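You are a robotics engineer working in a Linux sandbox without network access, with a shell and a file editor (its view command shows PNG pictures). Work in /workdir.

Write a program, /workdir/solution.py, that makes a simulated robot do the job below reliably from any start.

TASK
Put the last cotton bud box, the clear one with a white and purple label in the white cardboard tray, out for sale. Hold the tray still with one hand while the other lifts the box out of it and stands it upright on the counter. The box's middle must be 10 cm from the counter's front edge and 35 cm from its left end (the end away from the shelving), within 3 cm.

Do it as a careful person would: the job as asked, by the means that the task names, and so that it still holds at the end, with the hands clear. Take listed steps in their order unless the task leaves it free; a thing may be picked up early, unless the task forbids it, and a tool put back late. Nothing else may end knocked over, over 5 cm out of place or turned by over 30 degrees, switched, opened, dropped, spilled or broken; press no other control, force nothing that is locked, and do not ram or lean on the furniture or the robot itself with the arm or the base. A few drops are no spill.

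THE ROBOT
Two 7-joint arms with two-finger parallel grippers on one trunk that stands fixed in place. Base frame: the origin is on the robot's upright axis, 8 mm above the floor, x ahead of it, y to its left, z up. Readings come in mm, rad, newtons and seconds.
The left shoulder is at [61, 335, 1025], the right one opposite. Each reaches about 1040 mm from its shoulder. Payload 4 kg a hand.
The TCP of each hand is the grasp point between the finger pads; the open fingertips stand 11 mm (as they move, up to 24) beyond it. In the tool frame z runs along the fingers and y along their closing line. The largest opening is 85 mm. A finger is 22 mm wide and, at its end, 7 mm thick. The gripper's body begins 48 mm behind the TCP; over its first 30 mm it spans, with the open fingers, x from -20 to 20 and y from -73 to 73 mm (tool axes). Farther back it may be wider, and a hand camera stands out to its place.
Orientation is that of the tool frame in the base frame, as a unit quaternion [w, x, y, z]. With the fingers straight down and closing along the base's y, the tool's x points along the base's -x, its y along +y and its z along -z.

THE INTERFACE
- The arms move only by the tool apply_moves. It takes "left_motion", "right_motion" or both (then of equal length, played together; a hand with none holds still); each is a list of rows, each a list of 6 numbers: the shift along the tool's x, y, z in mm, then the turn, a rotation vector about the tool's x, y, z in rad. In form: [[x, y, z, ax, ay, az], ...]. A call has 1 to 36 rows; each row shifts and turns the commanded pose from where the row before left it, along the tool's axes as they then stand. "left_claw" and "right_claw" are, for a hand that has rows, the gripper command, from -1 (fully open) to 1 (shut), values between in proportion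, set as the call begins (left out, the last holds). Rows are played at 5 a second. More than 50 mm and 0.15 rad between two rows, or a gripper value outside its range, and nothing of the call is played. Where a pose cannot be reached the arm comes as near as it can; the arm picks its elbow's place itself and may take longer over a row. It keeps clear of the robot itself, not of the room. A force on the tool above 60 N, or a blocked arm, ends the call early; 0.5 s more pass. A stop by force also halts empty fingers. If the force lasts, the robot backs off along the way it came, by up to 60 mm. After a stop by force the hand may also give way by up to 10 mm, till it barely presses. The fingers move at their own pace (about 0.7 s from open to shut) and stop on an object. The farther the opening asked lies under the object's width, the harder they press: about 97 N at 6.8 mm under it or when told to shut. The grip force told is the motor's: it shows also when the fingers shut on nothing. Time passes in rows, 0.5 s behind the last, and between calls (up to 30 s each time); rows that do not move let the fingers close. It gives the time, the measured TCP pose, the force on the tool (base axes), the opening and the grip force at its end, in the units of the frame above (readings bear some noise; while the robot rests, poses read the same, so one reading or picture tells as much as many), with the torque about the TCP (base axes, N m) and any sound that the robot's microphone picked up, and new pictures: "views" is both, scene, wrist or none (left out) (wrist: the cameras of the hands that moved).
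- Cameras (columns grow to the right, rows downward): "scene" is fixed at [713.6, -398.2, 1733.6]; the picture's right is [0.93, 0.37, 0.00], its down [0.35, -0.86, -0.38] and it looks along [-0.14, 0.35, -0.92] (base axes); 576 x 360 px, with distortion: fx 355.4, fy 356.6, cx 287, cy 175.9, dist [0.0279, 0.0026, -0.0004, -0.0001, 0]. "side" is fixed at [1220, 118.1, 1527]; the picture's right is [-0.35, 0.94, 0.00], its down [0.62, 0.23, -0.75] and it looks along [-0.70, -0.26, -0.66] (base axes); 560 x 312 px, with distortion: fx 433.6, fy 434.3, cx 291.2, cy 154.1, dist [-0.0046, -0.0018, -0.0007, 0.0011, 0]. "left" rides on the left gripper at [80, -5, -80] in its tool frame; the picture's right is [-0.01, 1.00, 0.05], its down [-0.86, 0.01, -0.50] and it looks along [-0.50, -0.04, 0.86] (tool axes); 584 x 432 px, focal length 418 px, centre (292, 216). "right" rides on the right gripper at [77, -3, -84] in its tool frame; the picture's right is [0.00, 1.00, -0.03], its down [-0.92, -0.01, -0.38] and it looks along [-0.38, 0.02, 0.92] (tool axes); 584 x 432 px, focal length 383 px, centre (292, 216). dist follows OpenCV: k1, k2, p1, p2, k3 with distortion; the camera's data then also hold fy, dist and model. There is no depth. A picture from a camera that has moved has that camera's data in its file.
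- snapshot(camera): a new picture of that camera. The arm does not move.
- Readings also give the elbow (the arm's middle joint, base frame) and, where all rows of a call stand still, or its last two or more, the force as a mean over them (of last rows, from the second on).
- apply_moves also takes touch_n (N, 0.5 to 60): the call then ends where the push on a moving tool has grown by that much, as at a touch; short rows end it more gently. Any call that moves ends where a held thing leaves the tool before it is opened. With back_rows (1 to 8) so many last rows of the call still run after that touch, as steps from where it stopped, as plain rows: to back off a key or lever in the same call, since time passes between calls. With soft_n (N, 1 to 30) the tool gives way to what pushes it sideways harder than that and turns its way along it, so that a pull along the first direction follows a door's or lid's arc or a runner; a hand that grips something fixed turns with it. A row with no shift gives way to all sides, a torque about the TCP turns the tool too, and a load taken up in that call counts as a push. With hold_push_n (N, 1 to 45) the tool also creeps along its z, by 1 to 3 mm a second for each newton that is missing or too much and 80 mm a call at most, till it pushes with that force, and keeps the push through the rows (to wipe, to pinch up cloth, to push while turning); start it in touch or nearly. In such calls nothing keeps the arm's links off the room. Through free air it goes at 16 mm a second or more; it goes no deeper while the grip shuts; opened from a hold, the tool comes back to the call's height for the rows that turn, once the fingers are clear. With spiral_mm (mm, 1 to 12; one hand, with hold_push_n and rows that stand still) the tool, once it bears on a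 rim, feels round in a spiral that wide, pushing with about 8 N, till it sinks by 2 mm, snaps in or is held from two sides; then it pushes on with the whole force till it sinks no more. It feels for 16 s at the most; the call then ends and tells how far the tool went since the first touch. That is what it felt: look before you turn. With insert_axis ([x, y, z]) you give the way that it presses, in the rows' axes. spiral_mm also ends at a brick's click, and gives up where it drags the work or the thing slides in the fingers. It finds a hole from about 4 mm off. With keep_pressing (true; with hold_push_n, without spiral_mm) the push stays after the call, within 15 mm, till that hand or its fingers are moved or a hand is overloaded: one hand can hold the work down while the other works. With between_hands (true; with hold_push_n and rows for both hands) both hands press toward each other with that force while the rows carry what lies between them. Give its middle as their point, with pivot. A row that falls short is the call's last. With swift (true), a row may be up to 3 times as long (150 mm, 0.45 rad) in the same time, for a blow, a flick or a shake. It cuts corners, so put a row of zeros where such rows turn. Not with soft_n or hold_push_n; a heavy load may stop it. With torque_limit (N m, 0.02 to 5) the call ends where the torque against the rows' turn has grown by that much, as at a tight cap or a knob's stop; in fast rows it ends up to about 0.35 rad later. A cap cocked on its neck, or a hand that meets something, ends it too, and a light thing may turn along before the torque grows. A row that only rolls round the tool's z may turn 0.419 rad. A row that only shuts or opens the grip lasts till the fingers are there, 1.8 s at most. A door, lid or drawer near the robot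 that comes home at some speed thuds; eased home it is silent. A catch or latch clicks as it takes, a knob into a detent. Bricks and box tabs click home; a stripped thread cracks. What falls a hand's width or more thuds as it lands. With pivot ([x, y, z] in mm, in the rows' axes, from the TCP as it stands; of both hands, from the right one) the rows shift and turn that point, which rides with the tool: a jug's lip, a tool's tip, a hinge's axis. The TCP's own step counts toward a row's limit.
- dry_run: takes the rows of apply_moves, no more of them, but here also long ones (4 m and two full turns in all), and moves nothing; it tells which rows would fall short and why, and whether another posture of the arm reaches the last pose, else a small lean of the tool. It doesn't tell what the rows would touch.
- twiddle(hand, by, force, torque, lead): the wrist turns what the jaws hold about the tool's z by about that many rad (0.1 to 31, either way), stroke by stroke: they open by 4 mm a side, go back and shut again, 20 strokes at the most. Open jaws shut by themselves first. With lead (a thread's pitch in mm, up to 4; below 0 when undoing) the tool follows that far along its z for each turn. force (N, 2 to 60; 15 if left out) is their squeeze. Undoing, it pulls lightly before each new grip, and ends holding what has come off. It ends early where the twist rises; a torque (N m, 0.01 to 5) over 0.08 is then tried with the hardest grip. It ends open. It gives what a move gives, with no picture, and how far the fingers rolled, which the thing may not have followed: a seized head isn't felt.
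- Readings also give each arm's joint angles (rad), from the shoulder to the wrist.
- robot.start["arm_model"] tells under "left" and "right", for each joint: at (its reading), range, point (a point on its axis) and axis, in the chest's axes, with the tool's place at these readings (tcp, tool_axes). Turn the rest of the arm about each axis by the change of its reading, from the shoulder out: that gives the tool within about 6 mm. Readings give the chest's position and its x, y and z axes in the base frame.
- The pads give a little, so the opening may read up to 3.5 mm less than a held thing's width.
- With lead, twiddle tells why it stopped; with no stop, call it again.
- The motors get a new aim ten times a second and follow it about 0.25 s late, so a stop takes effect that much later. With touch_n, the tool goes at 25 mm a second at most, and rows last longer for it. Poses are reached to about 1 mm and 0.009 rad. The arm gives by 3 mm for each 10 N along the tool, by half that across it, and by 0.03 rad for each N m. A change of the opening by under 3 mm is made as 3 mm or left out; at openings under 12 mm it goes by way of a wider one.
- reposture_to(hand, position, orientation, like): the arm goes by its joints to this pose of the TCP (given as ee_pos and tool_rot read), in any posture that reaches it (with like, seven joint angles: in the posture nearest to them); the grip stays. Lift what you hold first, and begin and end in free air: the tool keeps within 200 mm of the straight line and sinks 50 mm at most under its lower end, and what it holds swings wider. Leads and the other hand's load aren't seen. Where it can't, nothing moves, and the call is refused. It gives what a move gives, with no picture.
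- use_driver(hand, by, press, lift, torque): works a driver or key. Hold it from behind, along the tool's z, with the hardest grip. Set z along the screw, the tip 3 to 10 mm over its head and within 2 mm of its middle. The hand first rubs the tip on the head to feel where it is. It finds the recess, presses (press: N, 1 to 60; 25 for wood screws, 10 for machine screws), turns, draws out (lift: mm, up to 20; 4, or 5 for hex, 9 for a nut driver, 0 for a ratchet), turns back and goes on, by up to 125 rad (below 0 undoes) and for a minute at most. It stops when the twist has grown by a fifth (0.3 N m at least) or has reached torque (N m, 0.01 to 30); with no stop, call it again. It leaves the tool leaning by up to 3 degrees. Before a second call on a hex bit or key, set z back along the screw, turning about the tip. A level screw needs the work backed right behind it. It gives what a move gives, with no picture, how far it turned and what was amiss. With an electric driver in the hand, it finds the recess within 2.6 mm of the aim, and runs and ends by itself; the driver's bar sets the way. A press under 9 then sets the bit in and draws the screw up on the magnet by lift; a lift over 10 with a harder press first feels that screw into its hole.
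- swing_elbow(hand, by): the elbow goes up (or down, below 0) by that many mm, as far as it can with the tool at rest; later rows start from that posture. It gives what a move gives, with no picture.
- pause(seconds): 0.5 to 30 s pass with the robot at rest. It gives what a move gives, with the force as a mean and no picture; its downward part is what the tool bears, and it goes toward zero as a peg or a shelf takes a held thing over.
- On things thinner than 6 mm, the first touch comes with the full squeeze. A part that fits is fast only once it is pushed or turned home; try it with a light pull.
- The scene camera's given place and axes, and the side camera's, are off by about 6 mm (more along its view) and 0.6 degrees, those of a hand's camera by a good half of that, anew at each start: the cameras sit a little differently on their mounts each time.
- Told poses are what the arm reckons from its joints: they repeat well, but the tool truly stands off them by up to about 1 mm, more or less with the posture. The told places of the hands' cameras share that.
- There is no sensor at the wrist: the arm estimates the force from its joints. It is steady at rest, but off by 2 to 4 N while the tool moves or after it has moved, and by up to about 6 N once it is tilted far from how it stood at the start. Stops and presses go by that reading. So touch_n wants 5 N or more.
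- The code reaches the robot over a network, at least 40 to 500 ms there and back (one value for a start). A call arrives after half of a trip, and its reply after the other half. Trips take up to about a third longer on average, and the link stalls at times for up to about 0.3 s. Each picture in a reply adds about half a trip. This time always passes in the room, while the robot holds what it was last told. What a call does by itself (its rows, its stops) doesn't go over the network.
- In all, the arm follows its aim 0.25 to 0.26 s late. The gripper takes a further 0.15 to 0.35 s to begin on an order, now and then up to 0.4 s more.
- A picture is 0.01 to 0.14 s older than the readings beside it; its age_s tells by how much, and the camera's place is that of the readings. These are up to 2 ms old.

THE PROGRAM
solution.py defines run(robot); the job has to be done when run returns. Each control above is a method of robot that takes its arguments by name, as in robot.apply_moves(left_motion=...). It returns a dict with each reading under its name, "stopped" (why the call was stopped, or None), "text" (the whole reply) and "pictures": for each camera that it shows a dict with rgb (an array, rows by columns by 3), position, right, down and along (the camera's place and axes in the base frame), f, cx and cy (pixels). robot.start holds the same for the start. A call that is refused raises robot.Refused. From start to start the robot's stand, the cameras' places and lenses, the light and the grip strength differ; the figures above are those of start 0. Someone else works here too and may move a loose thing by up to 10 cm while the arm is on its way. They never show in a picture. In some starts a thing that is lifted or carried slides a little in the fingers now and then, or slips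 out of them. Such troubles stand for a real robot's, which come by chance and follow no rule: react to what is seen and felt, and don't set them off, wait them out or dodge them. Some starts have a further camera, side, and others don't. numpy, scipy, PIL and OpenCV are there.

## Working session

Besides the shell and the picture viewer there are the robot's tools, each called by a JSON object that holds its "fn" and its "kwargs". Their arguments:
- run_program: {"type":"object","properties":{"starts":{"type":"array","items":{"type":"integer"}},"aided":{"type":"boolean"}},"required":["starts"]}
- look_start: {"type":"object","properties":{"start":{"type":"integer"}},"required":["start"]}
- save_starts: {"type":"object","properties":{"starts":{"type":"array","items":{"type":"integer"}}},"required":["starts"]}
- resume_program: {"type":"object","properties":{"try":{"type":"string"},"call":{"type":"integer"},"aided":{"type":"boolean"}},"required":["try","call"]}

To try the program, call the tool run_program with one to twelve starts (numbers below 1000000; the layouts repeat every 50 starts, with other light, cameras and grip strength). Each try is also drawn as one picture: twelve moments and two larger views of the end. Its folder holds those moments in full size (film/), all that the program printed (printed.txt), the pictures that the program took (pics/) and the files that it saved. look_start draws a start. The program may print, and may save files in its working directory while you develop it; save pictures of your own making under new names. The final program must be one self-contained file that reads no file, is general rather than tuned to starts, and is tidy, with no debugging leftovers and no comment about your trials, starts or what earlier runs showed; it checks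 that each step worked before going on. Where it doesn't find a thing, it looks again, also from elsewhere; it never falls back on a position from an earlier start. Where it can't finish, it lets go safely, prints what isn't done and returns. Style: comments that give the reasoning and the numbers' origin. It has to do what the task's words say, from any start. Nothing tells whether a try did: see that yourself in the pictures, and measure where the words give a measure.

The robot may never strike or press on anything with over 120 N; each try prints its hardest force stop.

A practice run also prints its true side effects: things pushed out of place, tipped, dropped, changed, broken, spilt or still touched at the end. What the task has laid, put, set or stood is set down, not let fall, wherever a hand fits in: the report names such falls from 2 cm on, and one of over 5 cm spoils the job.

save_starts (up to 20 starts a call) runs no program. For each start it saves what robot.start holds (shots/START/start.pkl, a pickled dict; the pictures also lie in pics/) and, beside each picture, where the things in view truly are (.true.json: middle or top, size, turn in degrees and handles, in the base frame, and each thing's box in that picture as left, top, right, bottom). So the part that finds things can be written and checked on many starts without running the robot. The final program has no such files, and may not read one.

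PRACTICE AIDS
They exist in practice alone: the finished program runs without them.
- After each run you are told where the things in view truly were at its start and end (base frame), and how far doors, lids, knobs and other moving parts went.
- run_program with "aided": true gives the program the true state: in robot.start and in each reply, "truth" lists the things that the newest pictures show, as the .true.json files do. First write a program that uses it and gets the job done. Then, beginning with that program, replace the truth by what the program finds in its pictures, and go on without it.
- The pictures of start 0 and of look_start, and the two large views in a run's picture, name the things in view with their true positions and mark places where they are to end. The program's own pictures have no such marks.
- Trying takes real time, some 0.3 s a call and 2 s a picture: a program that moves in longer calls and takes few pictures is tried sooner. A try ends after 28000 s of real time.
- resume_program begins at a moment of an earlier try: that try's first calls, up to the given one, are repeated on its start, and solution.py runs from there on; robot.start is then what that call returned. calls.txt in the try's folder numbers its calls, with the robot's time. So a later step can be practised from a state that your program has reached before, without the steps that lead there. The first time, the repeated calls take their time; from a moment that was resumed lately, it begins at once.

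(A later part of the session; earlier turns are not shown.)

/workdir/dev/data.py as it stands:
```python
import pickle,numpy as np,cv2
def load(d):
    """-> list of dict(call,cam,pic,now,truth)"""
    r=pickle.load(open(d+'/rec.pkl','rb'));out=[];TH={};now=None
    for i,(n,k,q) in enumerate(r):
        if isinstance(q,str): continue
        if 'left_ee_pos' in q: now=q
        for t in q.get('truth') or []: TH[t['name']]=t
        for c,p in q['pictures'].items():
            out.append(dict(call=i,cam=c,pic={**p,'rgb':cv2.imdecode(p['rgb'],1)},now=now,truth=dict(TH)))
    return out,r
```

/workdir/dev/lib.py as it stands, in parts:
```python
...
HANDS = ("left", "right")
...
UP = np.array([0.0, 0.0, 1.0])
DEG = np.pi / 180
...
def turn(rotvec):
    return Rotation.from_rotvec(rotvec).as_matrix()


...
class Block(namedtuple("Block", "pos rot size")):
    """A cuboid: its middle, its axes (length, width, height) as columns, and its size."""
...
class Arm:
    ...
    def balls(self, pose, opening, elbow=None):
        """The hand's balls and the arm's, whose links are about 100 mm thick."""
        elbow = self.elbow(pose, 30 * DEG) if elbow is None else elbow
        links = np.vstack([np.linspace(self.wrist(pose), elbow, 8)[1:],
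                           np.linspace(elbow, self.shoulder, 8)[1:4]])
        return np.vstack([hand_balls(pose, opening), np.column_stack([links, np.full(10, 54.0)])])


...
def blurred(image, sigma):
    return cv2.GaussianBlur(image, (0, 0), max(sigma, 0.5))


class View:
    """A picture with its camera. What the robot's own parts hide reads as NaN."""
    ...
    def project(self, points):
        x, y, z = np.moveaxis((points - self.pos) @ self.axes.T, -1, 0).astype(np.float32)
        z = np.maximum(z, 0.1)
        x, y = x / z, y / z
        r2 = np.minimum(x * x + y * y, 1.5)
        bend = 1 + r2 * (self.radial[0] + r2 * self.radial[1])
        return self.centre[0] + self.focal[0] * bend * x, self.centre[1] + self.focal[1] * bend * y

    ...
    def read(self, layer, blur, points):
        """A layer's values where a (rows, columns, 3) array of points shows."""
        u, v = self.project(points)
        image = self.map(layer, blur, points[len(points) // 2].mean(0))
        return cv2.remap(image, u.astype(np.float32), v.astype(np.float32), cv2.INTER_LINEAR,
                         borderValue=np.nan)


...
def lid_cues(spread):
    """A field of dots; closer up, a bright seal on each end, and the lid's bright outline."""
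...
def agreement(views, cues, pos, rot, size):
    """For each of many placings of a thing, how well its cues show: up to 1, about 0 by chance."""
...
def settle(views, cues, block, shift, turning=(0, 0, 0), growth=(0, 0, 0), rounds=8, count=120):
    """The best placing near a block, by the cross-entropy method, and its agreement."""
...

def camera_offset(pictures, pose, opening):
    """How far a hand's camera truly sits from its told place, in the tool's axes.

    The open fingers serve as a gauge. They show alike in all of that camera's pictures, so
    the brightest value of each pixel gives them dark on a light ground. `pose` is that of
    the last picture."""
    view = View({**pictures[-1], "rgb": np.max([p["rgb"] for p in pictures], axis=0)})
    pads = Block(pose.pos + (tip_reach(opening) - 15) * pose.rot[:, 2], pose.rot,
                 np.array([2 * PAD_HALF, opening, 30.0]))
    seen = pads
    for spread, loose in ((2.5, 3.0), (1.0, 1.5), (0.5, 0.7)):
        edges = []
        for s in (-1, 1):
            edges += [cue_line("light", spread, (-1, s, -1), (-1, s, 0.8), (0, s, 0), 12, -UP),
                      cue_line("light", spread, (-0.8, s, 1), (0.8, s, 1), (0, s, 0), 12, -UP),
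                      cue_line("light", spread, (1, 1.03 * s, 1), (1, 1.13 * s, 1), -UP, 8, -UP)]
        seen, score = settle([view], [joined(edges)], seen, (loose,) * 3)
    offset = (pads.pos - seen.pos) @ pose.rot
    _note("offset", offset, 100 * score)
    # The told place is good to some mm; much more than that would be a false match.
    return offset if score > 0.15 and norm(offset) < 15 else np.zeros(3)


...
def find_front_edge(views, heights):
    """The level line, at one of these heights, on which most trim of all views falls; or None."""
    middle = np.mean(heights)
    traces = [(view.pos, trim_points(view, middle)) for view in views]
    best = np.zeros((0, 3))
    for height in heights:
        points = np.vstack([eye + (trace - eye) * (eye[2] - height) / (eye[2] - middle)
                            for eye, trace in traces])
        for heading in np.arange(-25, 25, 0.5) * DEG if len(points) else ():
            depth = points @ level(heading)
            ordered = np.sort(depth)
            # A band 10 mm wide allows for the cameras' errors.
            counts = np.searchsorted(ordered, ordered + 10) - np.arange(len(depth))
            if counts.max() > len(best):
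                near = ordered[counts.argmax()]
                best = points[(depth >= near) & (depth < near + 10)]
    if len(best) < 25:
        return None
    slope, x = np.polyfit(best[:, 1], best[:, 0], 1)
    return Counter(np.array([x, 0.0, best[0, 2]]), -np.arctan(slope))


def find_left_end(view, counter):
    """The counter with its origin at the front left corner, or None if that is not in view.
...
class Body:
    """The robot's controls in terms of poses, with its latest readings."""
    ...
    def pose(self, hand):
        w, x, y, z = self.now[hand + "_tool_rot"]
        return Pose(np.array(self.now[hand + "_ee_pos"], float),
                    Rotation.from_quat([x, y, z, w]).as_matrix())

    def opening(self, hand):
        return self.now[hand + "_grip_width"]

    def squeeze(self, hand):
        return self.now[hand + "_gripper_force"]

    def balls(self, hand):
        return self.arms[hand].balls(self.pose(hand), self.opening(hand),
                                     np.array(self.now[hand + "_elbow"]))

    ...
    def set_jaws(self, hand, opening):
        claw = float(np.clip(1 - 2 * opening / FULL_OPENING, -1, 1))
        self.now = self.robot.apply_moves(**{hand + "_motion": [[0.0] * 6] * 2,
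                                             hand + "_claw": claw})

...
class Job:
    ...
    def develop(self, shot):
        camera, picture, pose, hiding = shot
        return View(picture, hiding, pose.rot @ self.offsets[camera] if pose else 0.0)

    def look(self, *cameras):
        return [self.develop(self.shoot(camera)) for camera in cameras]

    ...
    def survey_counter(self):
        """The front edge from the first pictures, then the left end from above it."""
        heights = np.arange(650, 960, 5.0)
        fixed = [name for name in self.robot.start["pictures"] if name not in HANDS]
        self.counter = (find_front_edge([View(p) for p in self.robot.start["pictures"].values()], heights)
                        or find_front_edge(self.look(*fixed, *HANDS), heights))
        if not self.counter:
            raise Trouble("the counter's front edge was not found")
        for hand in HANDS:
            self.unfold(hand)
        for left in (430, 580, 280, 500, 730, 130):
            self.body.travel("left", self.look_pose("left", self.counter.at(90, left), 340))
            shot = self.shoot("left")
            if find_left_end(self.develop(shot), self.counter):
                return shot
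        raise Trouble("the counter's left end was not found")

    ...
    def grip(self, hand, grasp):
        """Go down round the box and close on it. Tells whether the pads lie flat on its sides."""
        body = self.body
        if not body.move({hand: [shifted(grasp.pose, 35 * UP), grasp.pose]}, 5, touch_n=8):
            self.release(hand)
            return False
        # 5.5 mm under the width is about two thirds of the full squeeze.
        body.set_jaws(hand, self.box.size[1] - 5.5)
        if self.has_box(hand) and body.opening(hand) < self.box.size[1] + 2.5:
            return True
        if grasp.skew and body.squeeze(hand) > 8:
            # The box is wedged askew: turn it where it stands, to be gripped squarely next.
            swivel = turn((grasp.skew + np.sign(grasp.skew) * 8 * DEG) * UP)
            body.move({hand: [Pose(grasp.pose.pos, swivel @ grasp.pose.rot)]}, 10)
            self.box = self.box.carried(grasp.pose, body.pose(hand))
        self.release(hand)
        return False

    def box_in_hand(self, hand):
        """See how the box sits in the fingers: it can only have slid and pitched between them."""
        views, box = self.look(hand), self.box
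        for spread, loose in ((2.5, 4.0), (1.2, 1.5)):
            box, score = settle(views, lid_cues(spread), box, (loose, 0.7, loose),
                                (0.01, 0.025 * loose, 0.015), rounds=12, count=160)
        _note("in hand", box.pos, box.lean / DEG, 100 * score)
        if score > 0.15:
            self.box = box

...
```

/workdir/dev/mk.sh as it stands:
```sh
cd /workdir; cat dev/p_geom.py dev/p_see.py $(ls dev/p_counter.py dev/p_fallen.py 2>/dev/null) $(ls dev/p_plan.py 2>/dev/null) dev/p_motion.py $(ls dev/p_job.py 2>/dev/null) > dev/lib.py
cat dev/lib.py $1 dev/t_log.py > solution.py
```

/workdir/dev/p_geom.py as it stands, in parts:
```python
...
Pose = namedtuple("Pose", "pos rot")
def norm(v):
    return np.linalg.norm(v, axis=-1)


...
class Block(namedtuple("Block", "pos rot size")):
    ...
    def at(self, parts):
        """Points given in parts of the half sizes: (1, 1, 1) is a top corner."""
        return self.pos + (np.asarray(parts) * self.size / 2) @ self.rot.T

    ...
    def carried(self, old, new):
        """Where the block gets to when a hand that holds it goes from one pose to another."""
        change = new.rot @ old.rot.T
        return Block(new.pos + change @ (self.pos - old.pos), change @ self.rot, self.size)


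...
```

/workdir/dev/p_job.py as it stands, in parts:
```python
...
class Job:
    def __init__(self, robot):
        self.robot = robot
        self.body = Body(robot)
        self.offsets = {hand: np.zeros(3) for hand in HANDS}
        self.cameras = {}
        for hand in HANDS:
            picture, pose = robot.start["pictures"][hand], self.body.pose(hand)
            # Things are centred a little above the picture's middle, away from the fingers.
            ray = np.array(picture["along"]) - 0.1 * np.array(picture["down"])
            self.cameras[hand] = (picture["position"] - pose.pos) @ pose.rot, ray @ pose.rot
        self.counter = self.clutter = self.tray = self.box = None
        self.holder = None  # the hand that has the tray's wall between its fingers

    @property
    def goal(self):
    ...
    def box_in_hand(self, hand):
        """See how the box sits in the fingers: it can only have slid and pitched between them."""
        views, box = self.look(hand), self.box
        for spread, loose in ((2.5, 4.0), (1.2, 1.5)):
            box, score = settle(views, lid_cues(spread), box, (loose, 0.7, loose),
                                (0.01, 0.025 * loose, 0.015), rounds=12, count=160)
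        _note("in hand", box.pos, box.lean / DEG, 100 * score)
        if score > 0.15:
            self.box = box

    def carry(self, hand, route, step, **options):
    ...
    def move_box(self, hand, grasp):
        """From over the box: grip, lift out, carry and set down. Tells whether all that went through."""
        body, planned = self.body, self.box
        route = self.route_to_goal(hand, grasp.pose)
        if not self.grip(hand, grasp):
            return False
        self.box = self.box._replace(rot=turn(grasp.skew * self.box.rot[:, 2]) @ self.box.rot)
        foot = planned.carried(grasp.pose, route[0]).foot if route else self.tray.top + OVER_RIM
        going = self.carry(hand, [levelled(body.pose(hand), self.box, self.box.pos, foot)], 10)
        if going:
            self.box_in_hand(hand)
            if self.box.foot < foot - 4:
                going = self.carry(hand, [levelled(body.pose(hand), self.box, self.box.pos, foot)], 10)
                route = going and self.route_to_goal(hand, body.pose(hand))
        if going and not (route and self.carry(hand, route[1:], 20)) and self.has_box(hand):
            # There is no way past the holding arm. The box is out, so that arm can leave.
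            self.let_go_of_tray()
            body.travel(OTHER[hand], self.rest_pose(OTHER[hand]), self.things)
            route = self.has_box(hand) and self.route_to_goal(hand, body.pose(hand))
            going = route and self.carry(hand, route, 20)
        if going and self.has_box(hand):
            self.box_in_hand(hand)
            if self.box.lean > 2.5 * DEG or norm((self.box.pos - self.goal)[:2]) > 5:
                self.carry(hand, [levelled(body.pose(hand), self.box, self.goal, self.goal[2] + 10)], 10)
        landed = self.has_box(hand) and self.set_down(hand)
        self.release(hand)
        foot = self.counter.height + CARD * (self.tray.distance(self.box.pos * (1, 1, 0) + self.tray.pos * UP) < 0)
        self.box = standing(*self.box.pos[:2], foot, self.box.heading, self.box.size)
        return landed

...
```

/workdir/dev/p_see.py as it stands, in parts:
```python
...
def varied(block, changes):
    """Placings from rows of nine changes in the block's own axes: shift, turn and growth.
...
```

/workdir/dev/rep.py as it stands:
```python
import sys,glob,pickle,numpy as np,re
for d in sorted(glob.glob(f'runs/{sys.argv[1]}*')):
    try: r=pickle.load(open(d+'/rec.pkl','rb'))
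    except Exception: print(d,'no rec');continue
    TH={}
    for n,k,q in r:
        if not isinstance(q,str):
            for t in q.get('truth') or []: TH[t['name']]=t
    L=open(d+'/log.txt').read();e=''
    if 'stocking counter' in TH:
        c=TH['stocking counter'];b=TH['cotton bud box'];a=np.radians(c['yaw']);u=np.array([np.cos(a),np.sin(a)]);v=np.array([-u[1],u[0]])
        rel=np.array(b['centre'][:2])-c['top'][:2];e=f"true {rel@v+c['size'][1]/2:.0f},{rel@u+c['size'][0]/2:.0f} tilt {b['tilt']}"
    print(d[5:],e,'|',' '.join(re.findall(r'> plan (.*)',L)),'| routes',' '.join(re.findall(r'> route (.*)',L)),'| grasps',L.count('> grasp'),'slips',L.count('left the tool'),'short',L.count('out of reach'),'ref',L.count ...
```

View /workdir/dev/sheet.png

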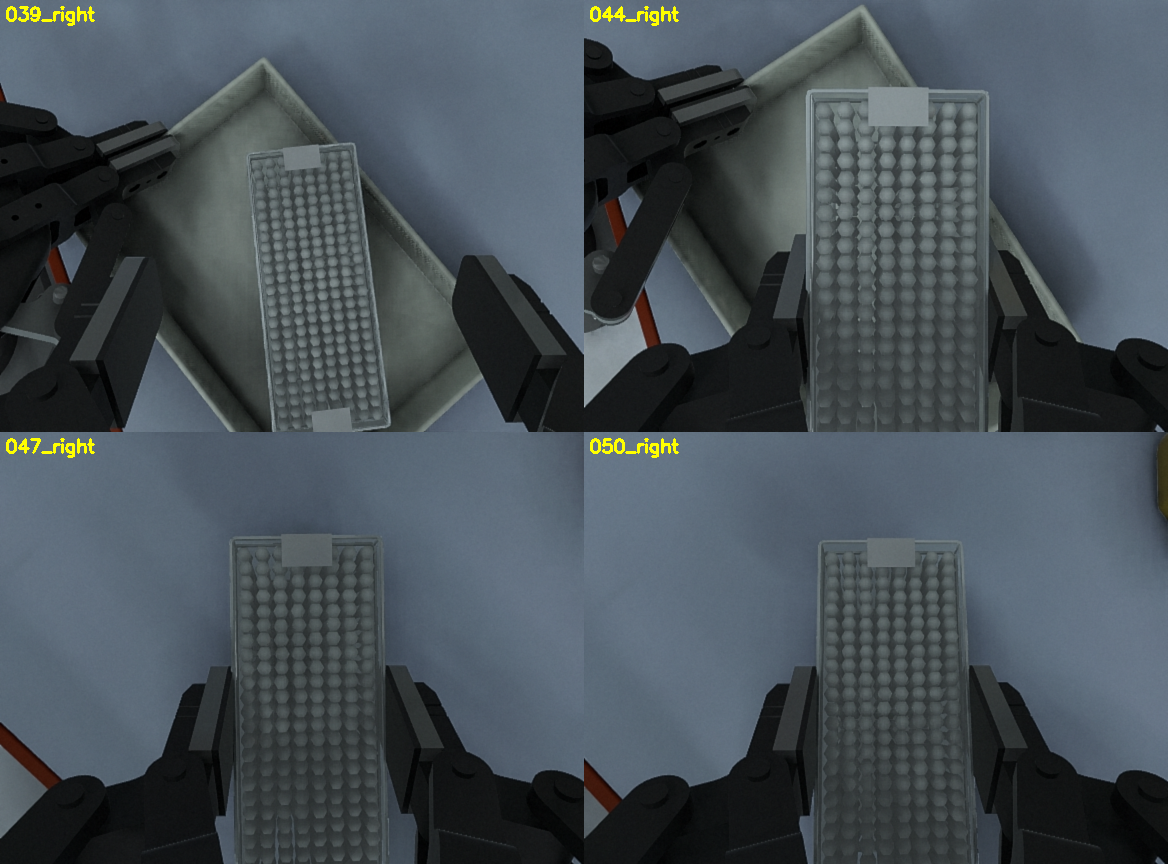

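```bash
cd /workdir; python - <<'E'
import re
def sub(f,a,b):
    s=open(f).read();assert s.count(a)==1,(f,a,s.count(a));open(f,'w').write(s.replace(a,b))
sub('dev/p_see.py','''def camera_offset(''','''def follow_held(views, box):
    """A box between the fingers, where it can only have slid down and pitched, and its agreement."""
    fits = []
    for slide in (0, 8, 16, 24):
        fit = box._replace(pos=box.pos - slide * UP), 0
        for spread, loose in ((2.5, 4.0), (1.2, 1.5)):
            fit = settle(views, lid_cues(spread), fit[0], (loose, 0.7, loose),
                         (0.01, 0.025 * loose, 0.015), rounds=10)
        fits.append(fit)
    return max(fits, key=lambda fit: fit[1])


def camera_offset(''')
sub('dev/p_job.py','''        """See how the box sits in the fingers: it can only have slid and pitched between them."""
        views, box = self.look(hand), self.box
        for spread, loose in ((2.5, 4.0), (1.2, 1.5)):
            box, score = settle(views, lid_cues(spread), box, (loose, 0.7, loose),
                                (0.01, 0.025 * loose, 0.015), rounds=12, count=160)
''','''        """See how the box now sits in the fingers."""
        box, score = follow_held(self.look(hand), self.box)
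''')
sub('dev/p_job.py','''            if find_left_end(self.develop(shot), self.counter):
                return shot
''','''            # The height is still rough, so the edge is fitted anew as this view shows it.
            view = self.develop(shot)
            edge = find_front_edge([view], [self.counter.height])
            if edge and abs(edge.heading - self.counter.heading) < 5 * DEG and find_left_end(view, edge):
                return shot
''')
sub('dev/p_counter.py','len(best) < 25','len(best) < 18')
sub('dev/p_job.py','''        # 5.5 mm under the width is about two thirds of the full squeeze.
        body.set_jaws(hand, self.box.size[1] - 5.5)
''','''        # The box is thin plastic: 4 mm under its width gives about half the full squeeze,
        # and only a gripper that proves weak is shut all the way.
        body.set_jaws(hand, self.box.size[1] - 4)
        if body.squeeze(hand) < 22:
            body.set_jaws(hand, self.box.size[1] - 8)
''')
E
sh dev/mk.sh
cat > dev/ev4.py <<'E'
import sys,glob,time;sys.path.insert(0,'dev')
from data import load
import lib;from lib import *
np.set_printoptions(precision=1,suppress=True,linewidth=200)
class R: pass
def tblock(t):
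    return Block(np.array(t['centre']),turn(t['yaw']*DEG*UP),np.array(t['size']))
def views(d):
    o,r=load(d);rb=R();rb.start=r[0][2];B=Body(rb)
    import re
    offs=re.findall(r'offset \[(.*?)\]',open(d+'/log.txt').read());offs=dict(zip(HANDS,[np.array(x.split(),float) for x in offs[-2:]]))
    for s in o:
        B.now=s['now'];h=s['cam']
        s['view']=View(s['pic'],np.vstack([B.balls(k) for k in HANDS]),B.pose(h).rot@offs[h] if h in offs else 0.)
        s['held']=h in HANDS and 38<B.opening(h)<48
    return o
if __name__=='__main__':
  for d in sys.argv[1:]:
    for s in views(d):
        if s['held']:
            t=tblock(s['truth']['cotton bud box'])
            for up in (0,19):
                t0=time.time();b,sc=follow_held([s['view']],t._replace(pos=t.pos+up*UP))
                print(d,s['call'],up,b.pos-t.pos,round(b.lean/DEG,1),s['truth']['cotton bud box']['tilt'],round(sc,2),round(time.time()-t0,2))
E
python dev/ev4.py runs/008_start10 runs/008_start12
```

```text
runs/008_start10 35 0 [0.  0.6 0.8] 0.1 0 0.42 0.22
runs/008_start10 35 19 [-0.3 -0.5  2.2] 2.0 0 0.42 0.23
runs/008_start10 37 0 [-0.1  1.1  1. ] 1.7 0 0.34 0.22
runs/008_start10 37 19 [0.5 1.  0.6] 2.5 0 0.34 0.21
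runs/008_start10 40 0 [ 1.6  2.9 -1.2] 6.8 0 0.33 0.25
runs/008_start10 40 19 [ 1.5  2.9 -1.2] 6.7 0 0.33 0.22
runs/008_start12 27 0 [  3.7 -10.3 -18.2] 11.7 0 0.27 0.23
runs/008_start12 27 19 [ 2.5 -0.9 -4.3] 4.7 0 0.25 0.21
runs/008_start12 29 0 [ 3.3 -5.3 -6. ] 12.1 0 0.38 0.24
runs/008_start12 29 19 [ 1.  -1.3 -2. ] 5.5 0 0.38 0.21
```

```bash
cd /workdir; cat > dev/ev5.py <<'E'
import sys;sys.path.insert(0,'dev')
from ev4 import *
def draw(im,V,b,col,k=1):
    P=b.at(list(product((-1,1),repeat=3)));u,v=V.project(P)
    for i in range(8):
        for j in (1,2,4):
            if i&j: cv2.line(im,(int((u[i]+.5)*k),int((v[i]+.5)*k)),(int((u[i^j]+.5)*k),int((v[i^j]+.5)*k)),col,1)
if __name__=='__main__':
  ims=[]
  for d in sys.argv[1:]:
    for s in views(d):
        if s['held']:
            t=tblock(s['truth']['cotton bud box']);b,sc=follow_held([s['view']],t)
            im=cv2.resize(s['pic']['rgb'][...,::-1],None,fx=2,fy=2,interpolation=cv2.INTER_CUBIC);ims.append(im[:,300:900].copy());draw(im,s['view'],t,(0,255,0),2);draw(im,s['view'],b,(0,0,255),2);ims.append(im[:,300:900])
  cv2.imwrite('dev/sheet.png',np.hstack(ims[:3]))
E
python dev/ev5.py runs/008_start12; grep -n "in hand\|> box\|offset" runs/008_start12/log.txt
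```

```text
17:   > offset [1.5 1.5 0.9] 36.7
18:   > offset [-5.6  3.9  4.7] 40.5
22:   > box [796.5 -90.4 832. ] [108.2  44.2  77.5] 47.9 43.0
46:   > in hand [797.1 -90.4 871.6] 1.0 24.5
49:   > in hand [737.4 211.4 841.8] 4.7 37.5
```

View /workdir/dev/sheet.png

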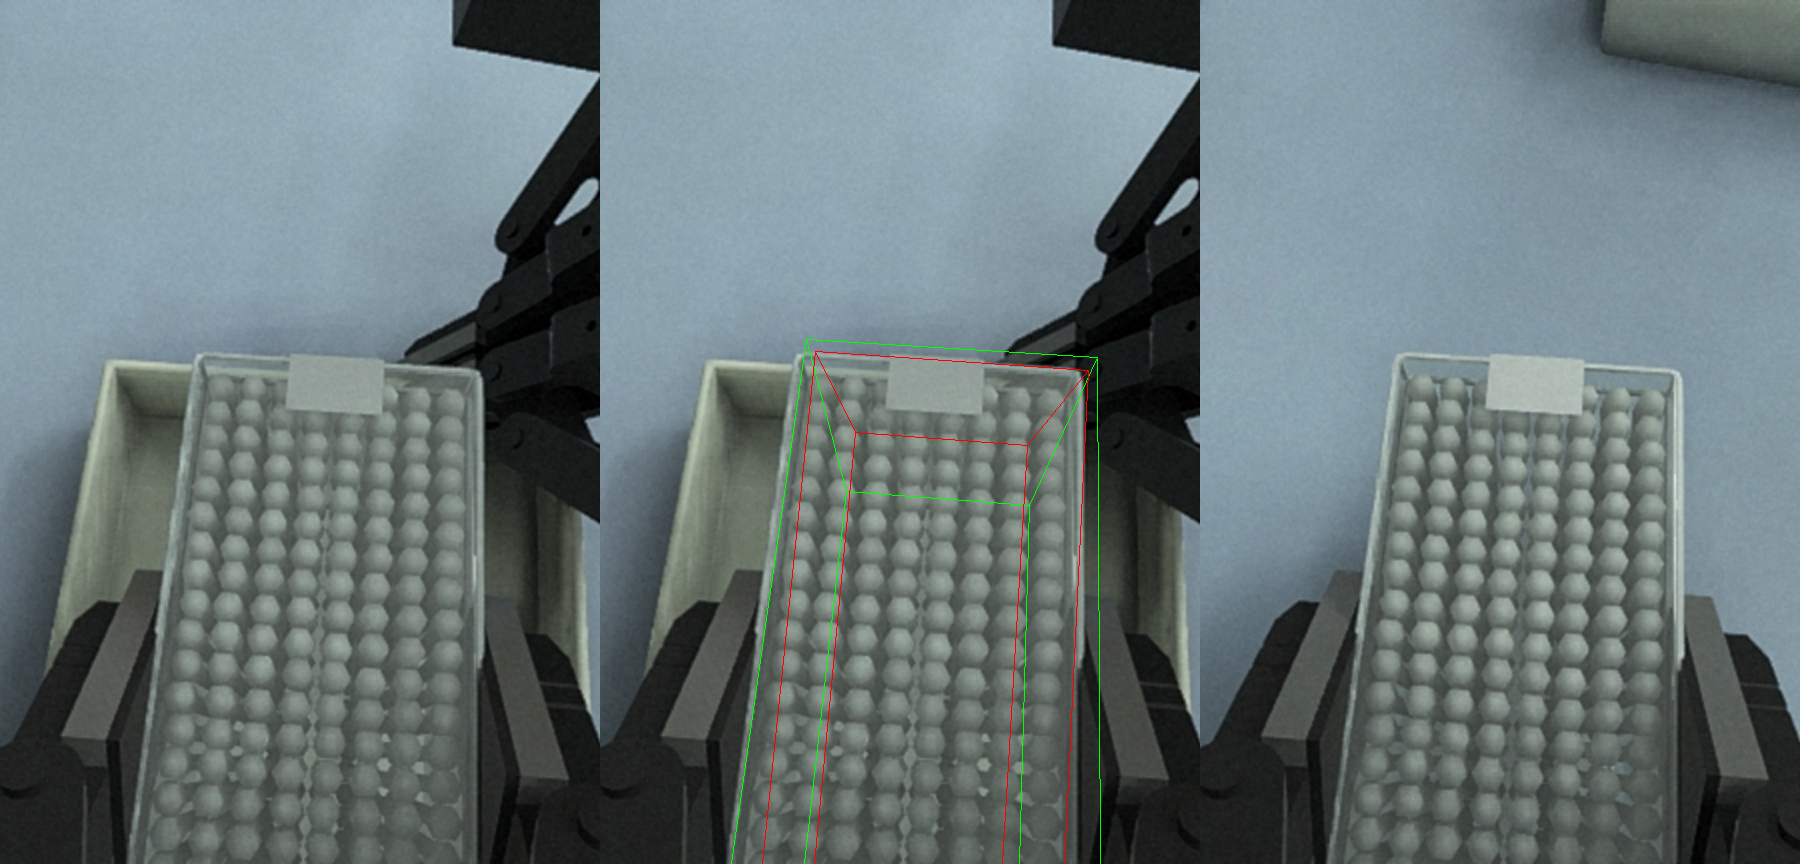

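```bash
cd /workdir; cat > dev/ed.py <<'E'
def sub(f,a,b):
    f='dev/'+f;s=open(f).read();assert s.count(a)==1,(f,a,s.count(a));open(f,'w').write(s.replace(a,b))
def block(f,a,z,b):
    f='dev/'+f;s=open(f).read();assert s.count(a)==1,(f,a,s.count(a));i=s.index(a);j=s.index(z,i+len(a)) if z else len(s);open(f,'w').write(s[:i]+b+s[j:])
E
python - <<'E'
import sys;sys.path.insert(0,'dev')
from ed import *
block('p_see.py','def follow_held','def camera_offset','''def follow_held(first, gripped, view, box):
    """Where a held box is now, and the correlation (1 at best) on which that rests.

    The view `first` shows it just after it was gripped, placed as `gripped`; `box` is where it
    would be by now had it stayed put in the fingers. Between them it can only slide and pitch,
    and the lid's own pattern tells by how much."""
    def pattern(view, points):
        return view.read("grey", 0.8, points) - view.read("grey", 6.0, points)

    parts = np.array(list(product(np.linspace(-1, 1, 64), np.linspace(-0.95, 0.95, 22), [0.95])))
    wanted = pattern(first, gripped.at(parts)[None])[0]
    parts, wanted = parts[np.isfinite(wanted)], wanted[np.isfinite(wanted)]
    fits = []
    for pitch in np.arange(-24, 25, 2) * DEG:
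        pos, rot, _ = varied(box, np.array([(x, 0, z, 0, pitch, 0, 0, 0, 0)
                                            for x in range(-14, 15) for z in range(-28, 5, 2)]))
        seen = np.nan_to_num(pattern(view, pos[:, None] + (parts * box.size / 2) @ rot[0].T))
        scores = seen @ wanted / (norm(seen) * norm(wanted) + 1e-6)
        fits.append((Block(pos[scores.argmax()], rot[0], box.size), scores.max()))
    return max(fits, key=lambda fit: fit[1])


''')
E
sh dev/mk.sh
cat > dev/ev6.py <<'E'
import sys;sys.path.insert(0,'dev')
from ev4 import *
for d in sys.argv[1:]:
    H=[s for s in views(d) if s['held']]
    def pose(s):
        B=Body.__new__(Body);B.now=s['now'];return B.pose(s['cam'])
    t0=tblock(H[0]['truth']['cotton bud box'])
    for s in H[1:]:
        t=tblock(s['truth']['cotton bud box']);T=time.time();g=t0.carried(pose(H[0]),pose(s))
        b,sc=follow_held(H[0]['view'],t0,s['view'],g)
        print(d,s['call'],g.pos-t.pos,b.pos-t.pos,round(b.lean/DEG,1),s['truth']['cotton bud box']['tilt'],round(sc,2),round(time.time()-T,2))
E
python dev/ev6.py runs/008_start10 runs/008_start12
```

```text
runs/008_start10 37 [-2.  -1.2 19.4] [-2.2 -1.5  1.5] 3.1 0 0.73 0.62
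runs/008_start10 40 [-0.4  0.1 17.2] [ 0.7  1.1 -2.5] 3.1 0 0.64 0.59
runs/008_start12 29 [-0.9 -0.6 -0.9] [ 0.4 -2.9 -0.8] 4.1 0 0.7 0.47
```

```bash
cd /workdir; for p in "0.4 1.2" "0.5 2.0" "0.3 0.8" "1.5 6.0"; do set -- $p; echo $p; sed "s/\"grey\", 0.8, points) - view.read(\"grey\", 6.0/\"grey\", $1, points) - view.read(\"grey\", $2/; s/(-1, 1, 64)/(-1, 1, 81)/; s/0.95, 22)/0.95, 33)/" -i dev/lib.py; python dev/ev6.py runs/008_start10 runs/008_start12; sh dev/mk.sh; done
```

```text
0.4 1.2
runs/008_start10 37 [-2.  -1.2 19.4] [-2.2 -1.5  1.5] 3.1 0 0.72 1.12
runs/008_start10 40 [-0.4  0.1 17.2] [-0.3  0.2 -2.5] 1.1 0 0.54 1.15
runs/008_start12 29 [-0.9 -0.6 -0.9] [ 0.4 -2.9 -0.8] 4.1 0 0.83 0.96
0.5 2.0
runs/008_start10 37 [-2.  -1.2 19.4] [-2.2 -1.5  1.5] 3.1 0 0.78 1.3
runs/008_start10 40 [-0.4  0.1 17.2] [-0.3  0.2 -2.5] 1.1 0 0.62 1.24
runs/008_start12 29 [-0.9 -0.6 -0.9] [ 0.4 -2.9 -0.8] 4.1 0 0.85 1.07
0.3 0.8
runs/008_start10 37 [-2.  -1.2 19.4] [-2.2 -1.5  1.5] 3.1 0 0.56 1.26
runs/008_start10 40 [-0.4  0.1 17.2] [ 3.4  3.7 -8.1] 7.1 0 0.4 1.26
runs/008_start12 29 [-0.9 -0.6 -0.9] [ 0.4 -2.9 -0.8] 4.1 0 0.76 1.07
1.5 6.0
runs/008_start10 37 [-2.  -1.2 19.4] [-2.4 -1.8  1.6] 5.1 0 0.71 1.28
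runs/008_start10 40 [-0.4  0.1 17.2] [ 1.6  2.  -2.4] 5.1 0 0.71 1.24
runs/008_start12 29 [-0.9 -0.6 -0.9] [  5.6 -12.4   0.4] 24.1 0 0.58 1.05
```

```bash
cd /workdir; python - <<'E'
import sys;sys.path.insert(0,'dev')
from ev4 import *
for d in ('runs/008_start10','runs/008_start12'):
    for s in views(d):
        if s['held']: print(s['call'],s['truth']['cotton bud box'],s['now'][s['cam']+'_gripper_force'])
E
```

```text
35 {'name': 'cotton bud box', 'centre': [776.0, -145.0, 906.0], 'size': [109.0, 44.0, 77.0], 'yaw': -105.0, 'tilt': 0, 'foot_top_z': [867.0, 945.0]} 17.5
37 {'name': 'cotton bud box', 'centre': [751.0, 175.0, 860.0], 'size': [109.0, 44.0, 77.0], 'yaw': -135.0, 'tilt': 0, 'foot_top_z': [821.0, 899.0]} 15.6
40 {'name': 'cotton bud box', 'centre': [751.0, 175.0, 860.0], 'size': [109.0, 44.0, 77.0], 'yaw': -136.0, 'tilt': 0, 'foot_top_z': [821.0, 899.0]} 14.8
27 {'name': 'cotton bud box', 'centre': [795.0, -91.0, 877.0], 'size': [107.0, 43.0, 76.0], 'yaw': -71.0, 'tilt': 0, 'foot_top_z': [839.0, 915.0]} 25.4
29 {'name': 'cotton bud box', 'centre': [736.0, 213.0, 847.0], 'size': [107.0, 43.0, 76.0], 'yaw': -61.0, 'tilt': 0, 'foot_top_z': [809.0, 885.0]} 25.8
```

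```bash
cd /workdir; python - <<'E'
import sys;sys.path.insert(0,'dev')
from ev4 import *
H=[s for s in views('runs/008_start12') if s['held']]
a,b=[cv2.resize(cv2.cvtColor(s['pic']['rgb'],cv2.COLOR_RGB2GRAY)[160:432,190:420],None,fx=3,fy=3,interpolation=cv2.INTER_CUBIC).astype(np.float32) for s in H]
f=lambda x:np.clip(128+6*(x-blurred(x,12)),0,255).astype(np.uint8)
cv2.imwrite('dev/sheet.png',np.dstack([f(a),f(a),f(b)]))
E
sed -n '43,56p' runs/008_start12/log.txt | cut -c1-200
```

```text
25 t=55.1 apply_moves left_motion=2 left_claw=0.09 | l [796.9, -89.7, 866.3] F[2.9, 1.5, 0.9] w43.2 g26.1
26 t=57.0 apply_moves left_motion=5 | l [796.2, -90.5, 909.9] F[3.7, 0.8, -0.1] w43.2 g25.4 ##  box ([795.0, -91.0, 877.0], -71.0, 0)
27 t=None snapshot camera=left
   > in hand [797.1 -90.4 871.6] 1.0 24.5
28 t=62.3 apply_moves left_motion=19 | l [736.2, 213.1, 879.0] F[1.4, -0.2, -0.6] w42.8 g25.8 ##  box ([736.0, 213.0, 846.0], -61.0, 0)
29 t=None snapshot camera=left ##  box ([736.0, 213.0, 847.0], -61.0, 0)
   > in hand [737.4 211.4 841.8] 4.7 37.5
30 t=64.0 apply_moves left_motion=2 | l [735.3, 211.2, 875.9] F[3.4, -0.5, 0.6] w42.8 g25.9 ##  box ([734.0, 213.0, 844.0], -61.0, 5)
31 t=66.6 apply_moves left_motion=10 touch_n=6 | l [736.0, 211.1, 866.0] F[3.9, 0.1, 1.2] w42.8 g25.3 !! stopped in row 9 (left hand): the force on the tool changed by as much as was asked; the comman
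32 t=68.6 apply_moves left_motion=2 left_claw=-1.0 | l [735.6, 211.4, 865.6] F[2.1, -0.7, 0.3] w85.1 g0.2 ## tray ([796.0, -90.0, 809.0], 19.0, 0) ##  box ([736.0, 209.0, 830.0], -61.0, 0)
33 t=70.2 apply_moves left_motion=4 | l [730.4, 213.2, 921.5] F[1.3, 1.8, 1.6] w85.1 g0.1
34 t=None snapshot camera=left
   > sight box [736.2 210.4 827.2] 119.6 55.3
35 t=72.2 apply_moves right_motion=2 right_claw=0.34 | r [793.0, -189.2, 831.2] F[0.8, -0.4, 0.0] w28.1 g0.1
```

View /workdir/dev/sheet.png

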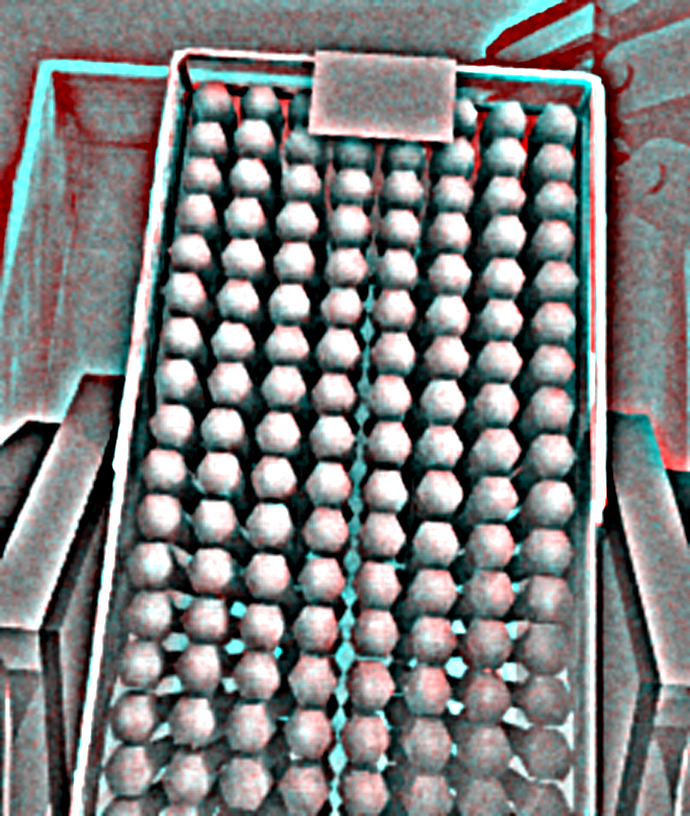

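```bash
cd /workdir; python - <<'E'
import sys;sys.path.insert(0,'dev')
from ed import *
block('p_see.py','def follow_held','    parts = np.array(list(product(np.linspace(-1, 1, 64)','''def follow_held(first, gripped, view):
    """Where a held box is now, and the correlation (1 at best) on which that rests.

    The hand's view `first` shows it just after it was gripped, placed as `gripped`. Between
    the fingers it can only slide and pitch, and the lid's fine pattern tells by how much."""
    def pattern(view, points):
        return view.read("grey", 0.5, points) - view.read("grey", 2.0, points)

    box = gripped.carried(Pose(first.pos, first.axes.T), Pose(view.pos, view.axes.T))
''')
sub('ev6.py',"t0,s['view'],g)","t0,s['view'])")
E
sh dev/mk.sh;python dev/ev6.py runs/008_start10 runs/008_start12; python - <<'E'
import sys;sys.path.insert(0,'/workdir/dev')
from data import load
o,r=load('/workdir/runs/008_start12');print({k:v for k,v in o[-1]['pic'].items() if k!='rgb'})
E
```

```text
runs/008_start10 37 [-2.  -1.2 19.4] [-2.1 -1.4  0.9] 3.1 0 0.79 0.62
runs/008_start10 40 [-0.4  0.1 17.2] [-2.  -0.5  1.1] 1.0 0 0.87 0.64
runs/008_start12 29 [-0.9 -0.6 -0.9] [-0.8 -1.2 -0.1] 0.0 0 0.95 0.48
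{'position': array([ 733.9,  208.8, 1033.9]), 'right': array([-0.8316, -0.554 , -0.0385]), 'down': array([-0.5207,  0.802 , -0.2927]), 'along': array([ 0.1931, -0.2233, -0.9554]), 'f': 407.6, 'cx': 292.0, 'cy': 216.0, 'age_s': 0.107}
```

```bash
cd /workdir; python - <<'E'
import sys;sys.path.insert(0,'dev')
from ed import *
sub('p_job.py','follow_held(self.look(hand), self.box)','follow_held(*self.gripped, *self.look(hand))')
sub('p_job.py','''        if score > 0.15:
            self.box = box
''','''        if score > 0.5:
            self.box = box
''')
sub('p_job.py','''        foot = planned.carried''','''        self.gripped = *self.look(hand), self.box
        foot = planned.carried''')
sub('p_job.py','''        self.holder = None  # the hand that has the tray's wall between its fingers
''','''        self.holder = None   # the hand that has the tray's wall between its fingers
        self.gripped = None  # the lifting hand's view and the box's place when it was gripped
''')
sub('rep.py',"{rel@u+c['size'][0]/2:.0f}","{rel@u+c['size'][0]/2:.0f}(+11)")
E
sh dev/mk.sh
```

```text
(no output)
```

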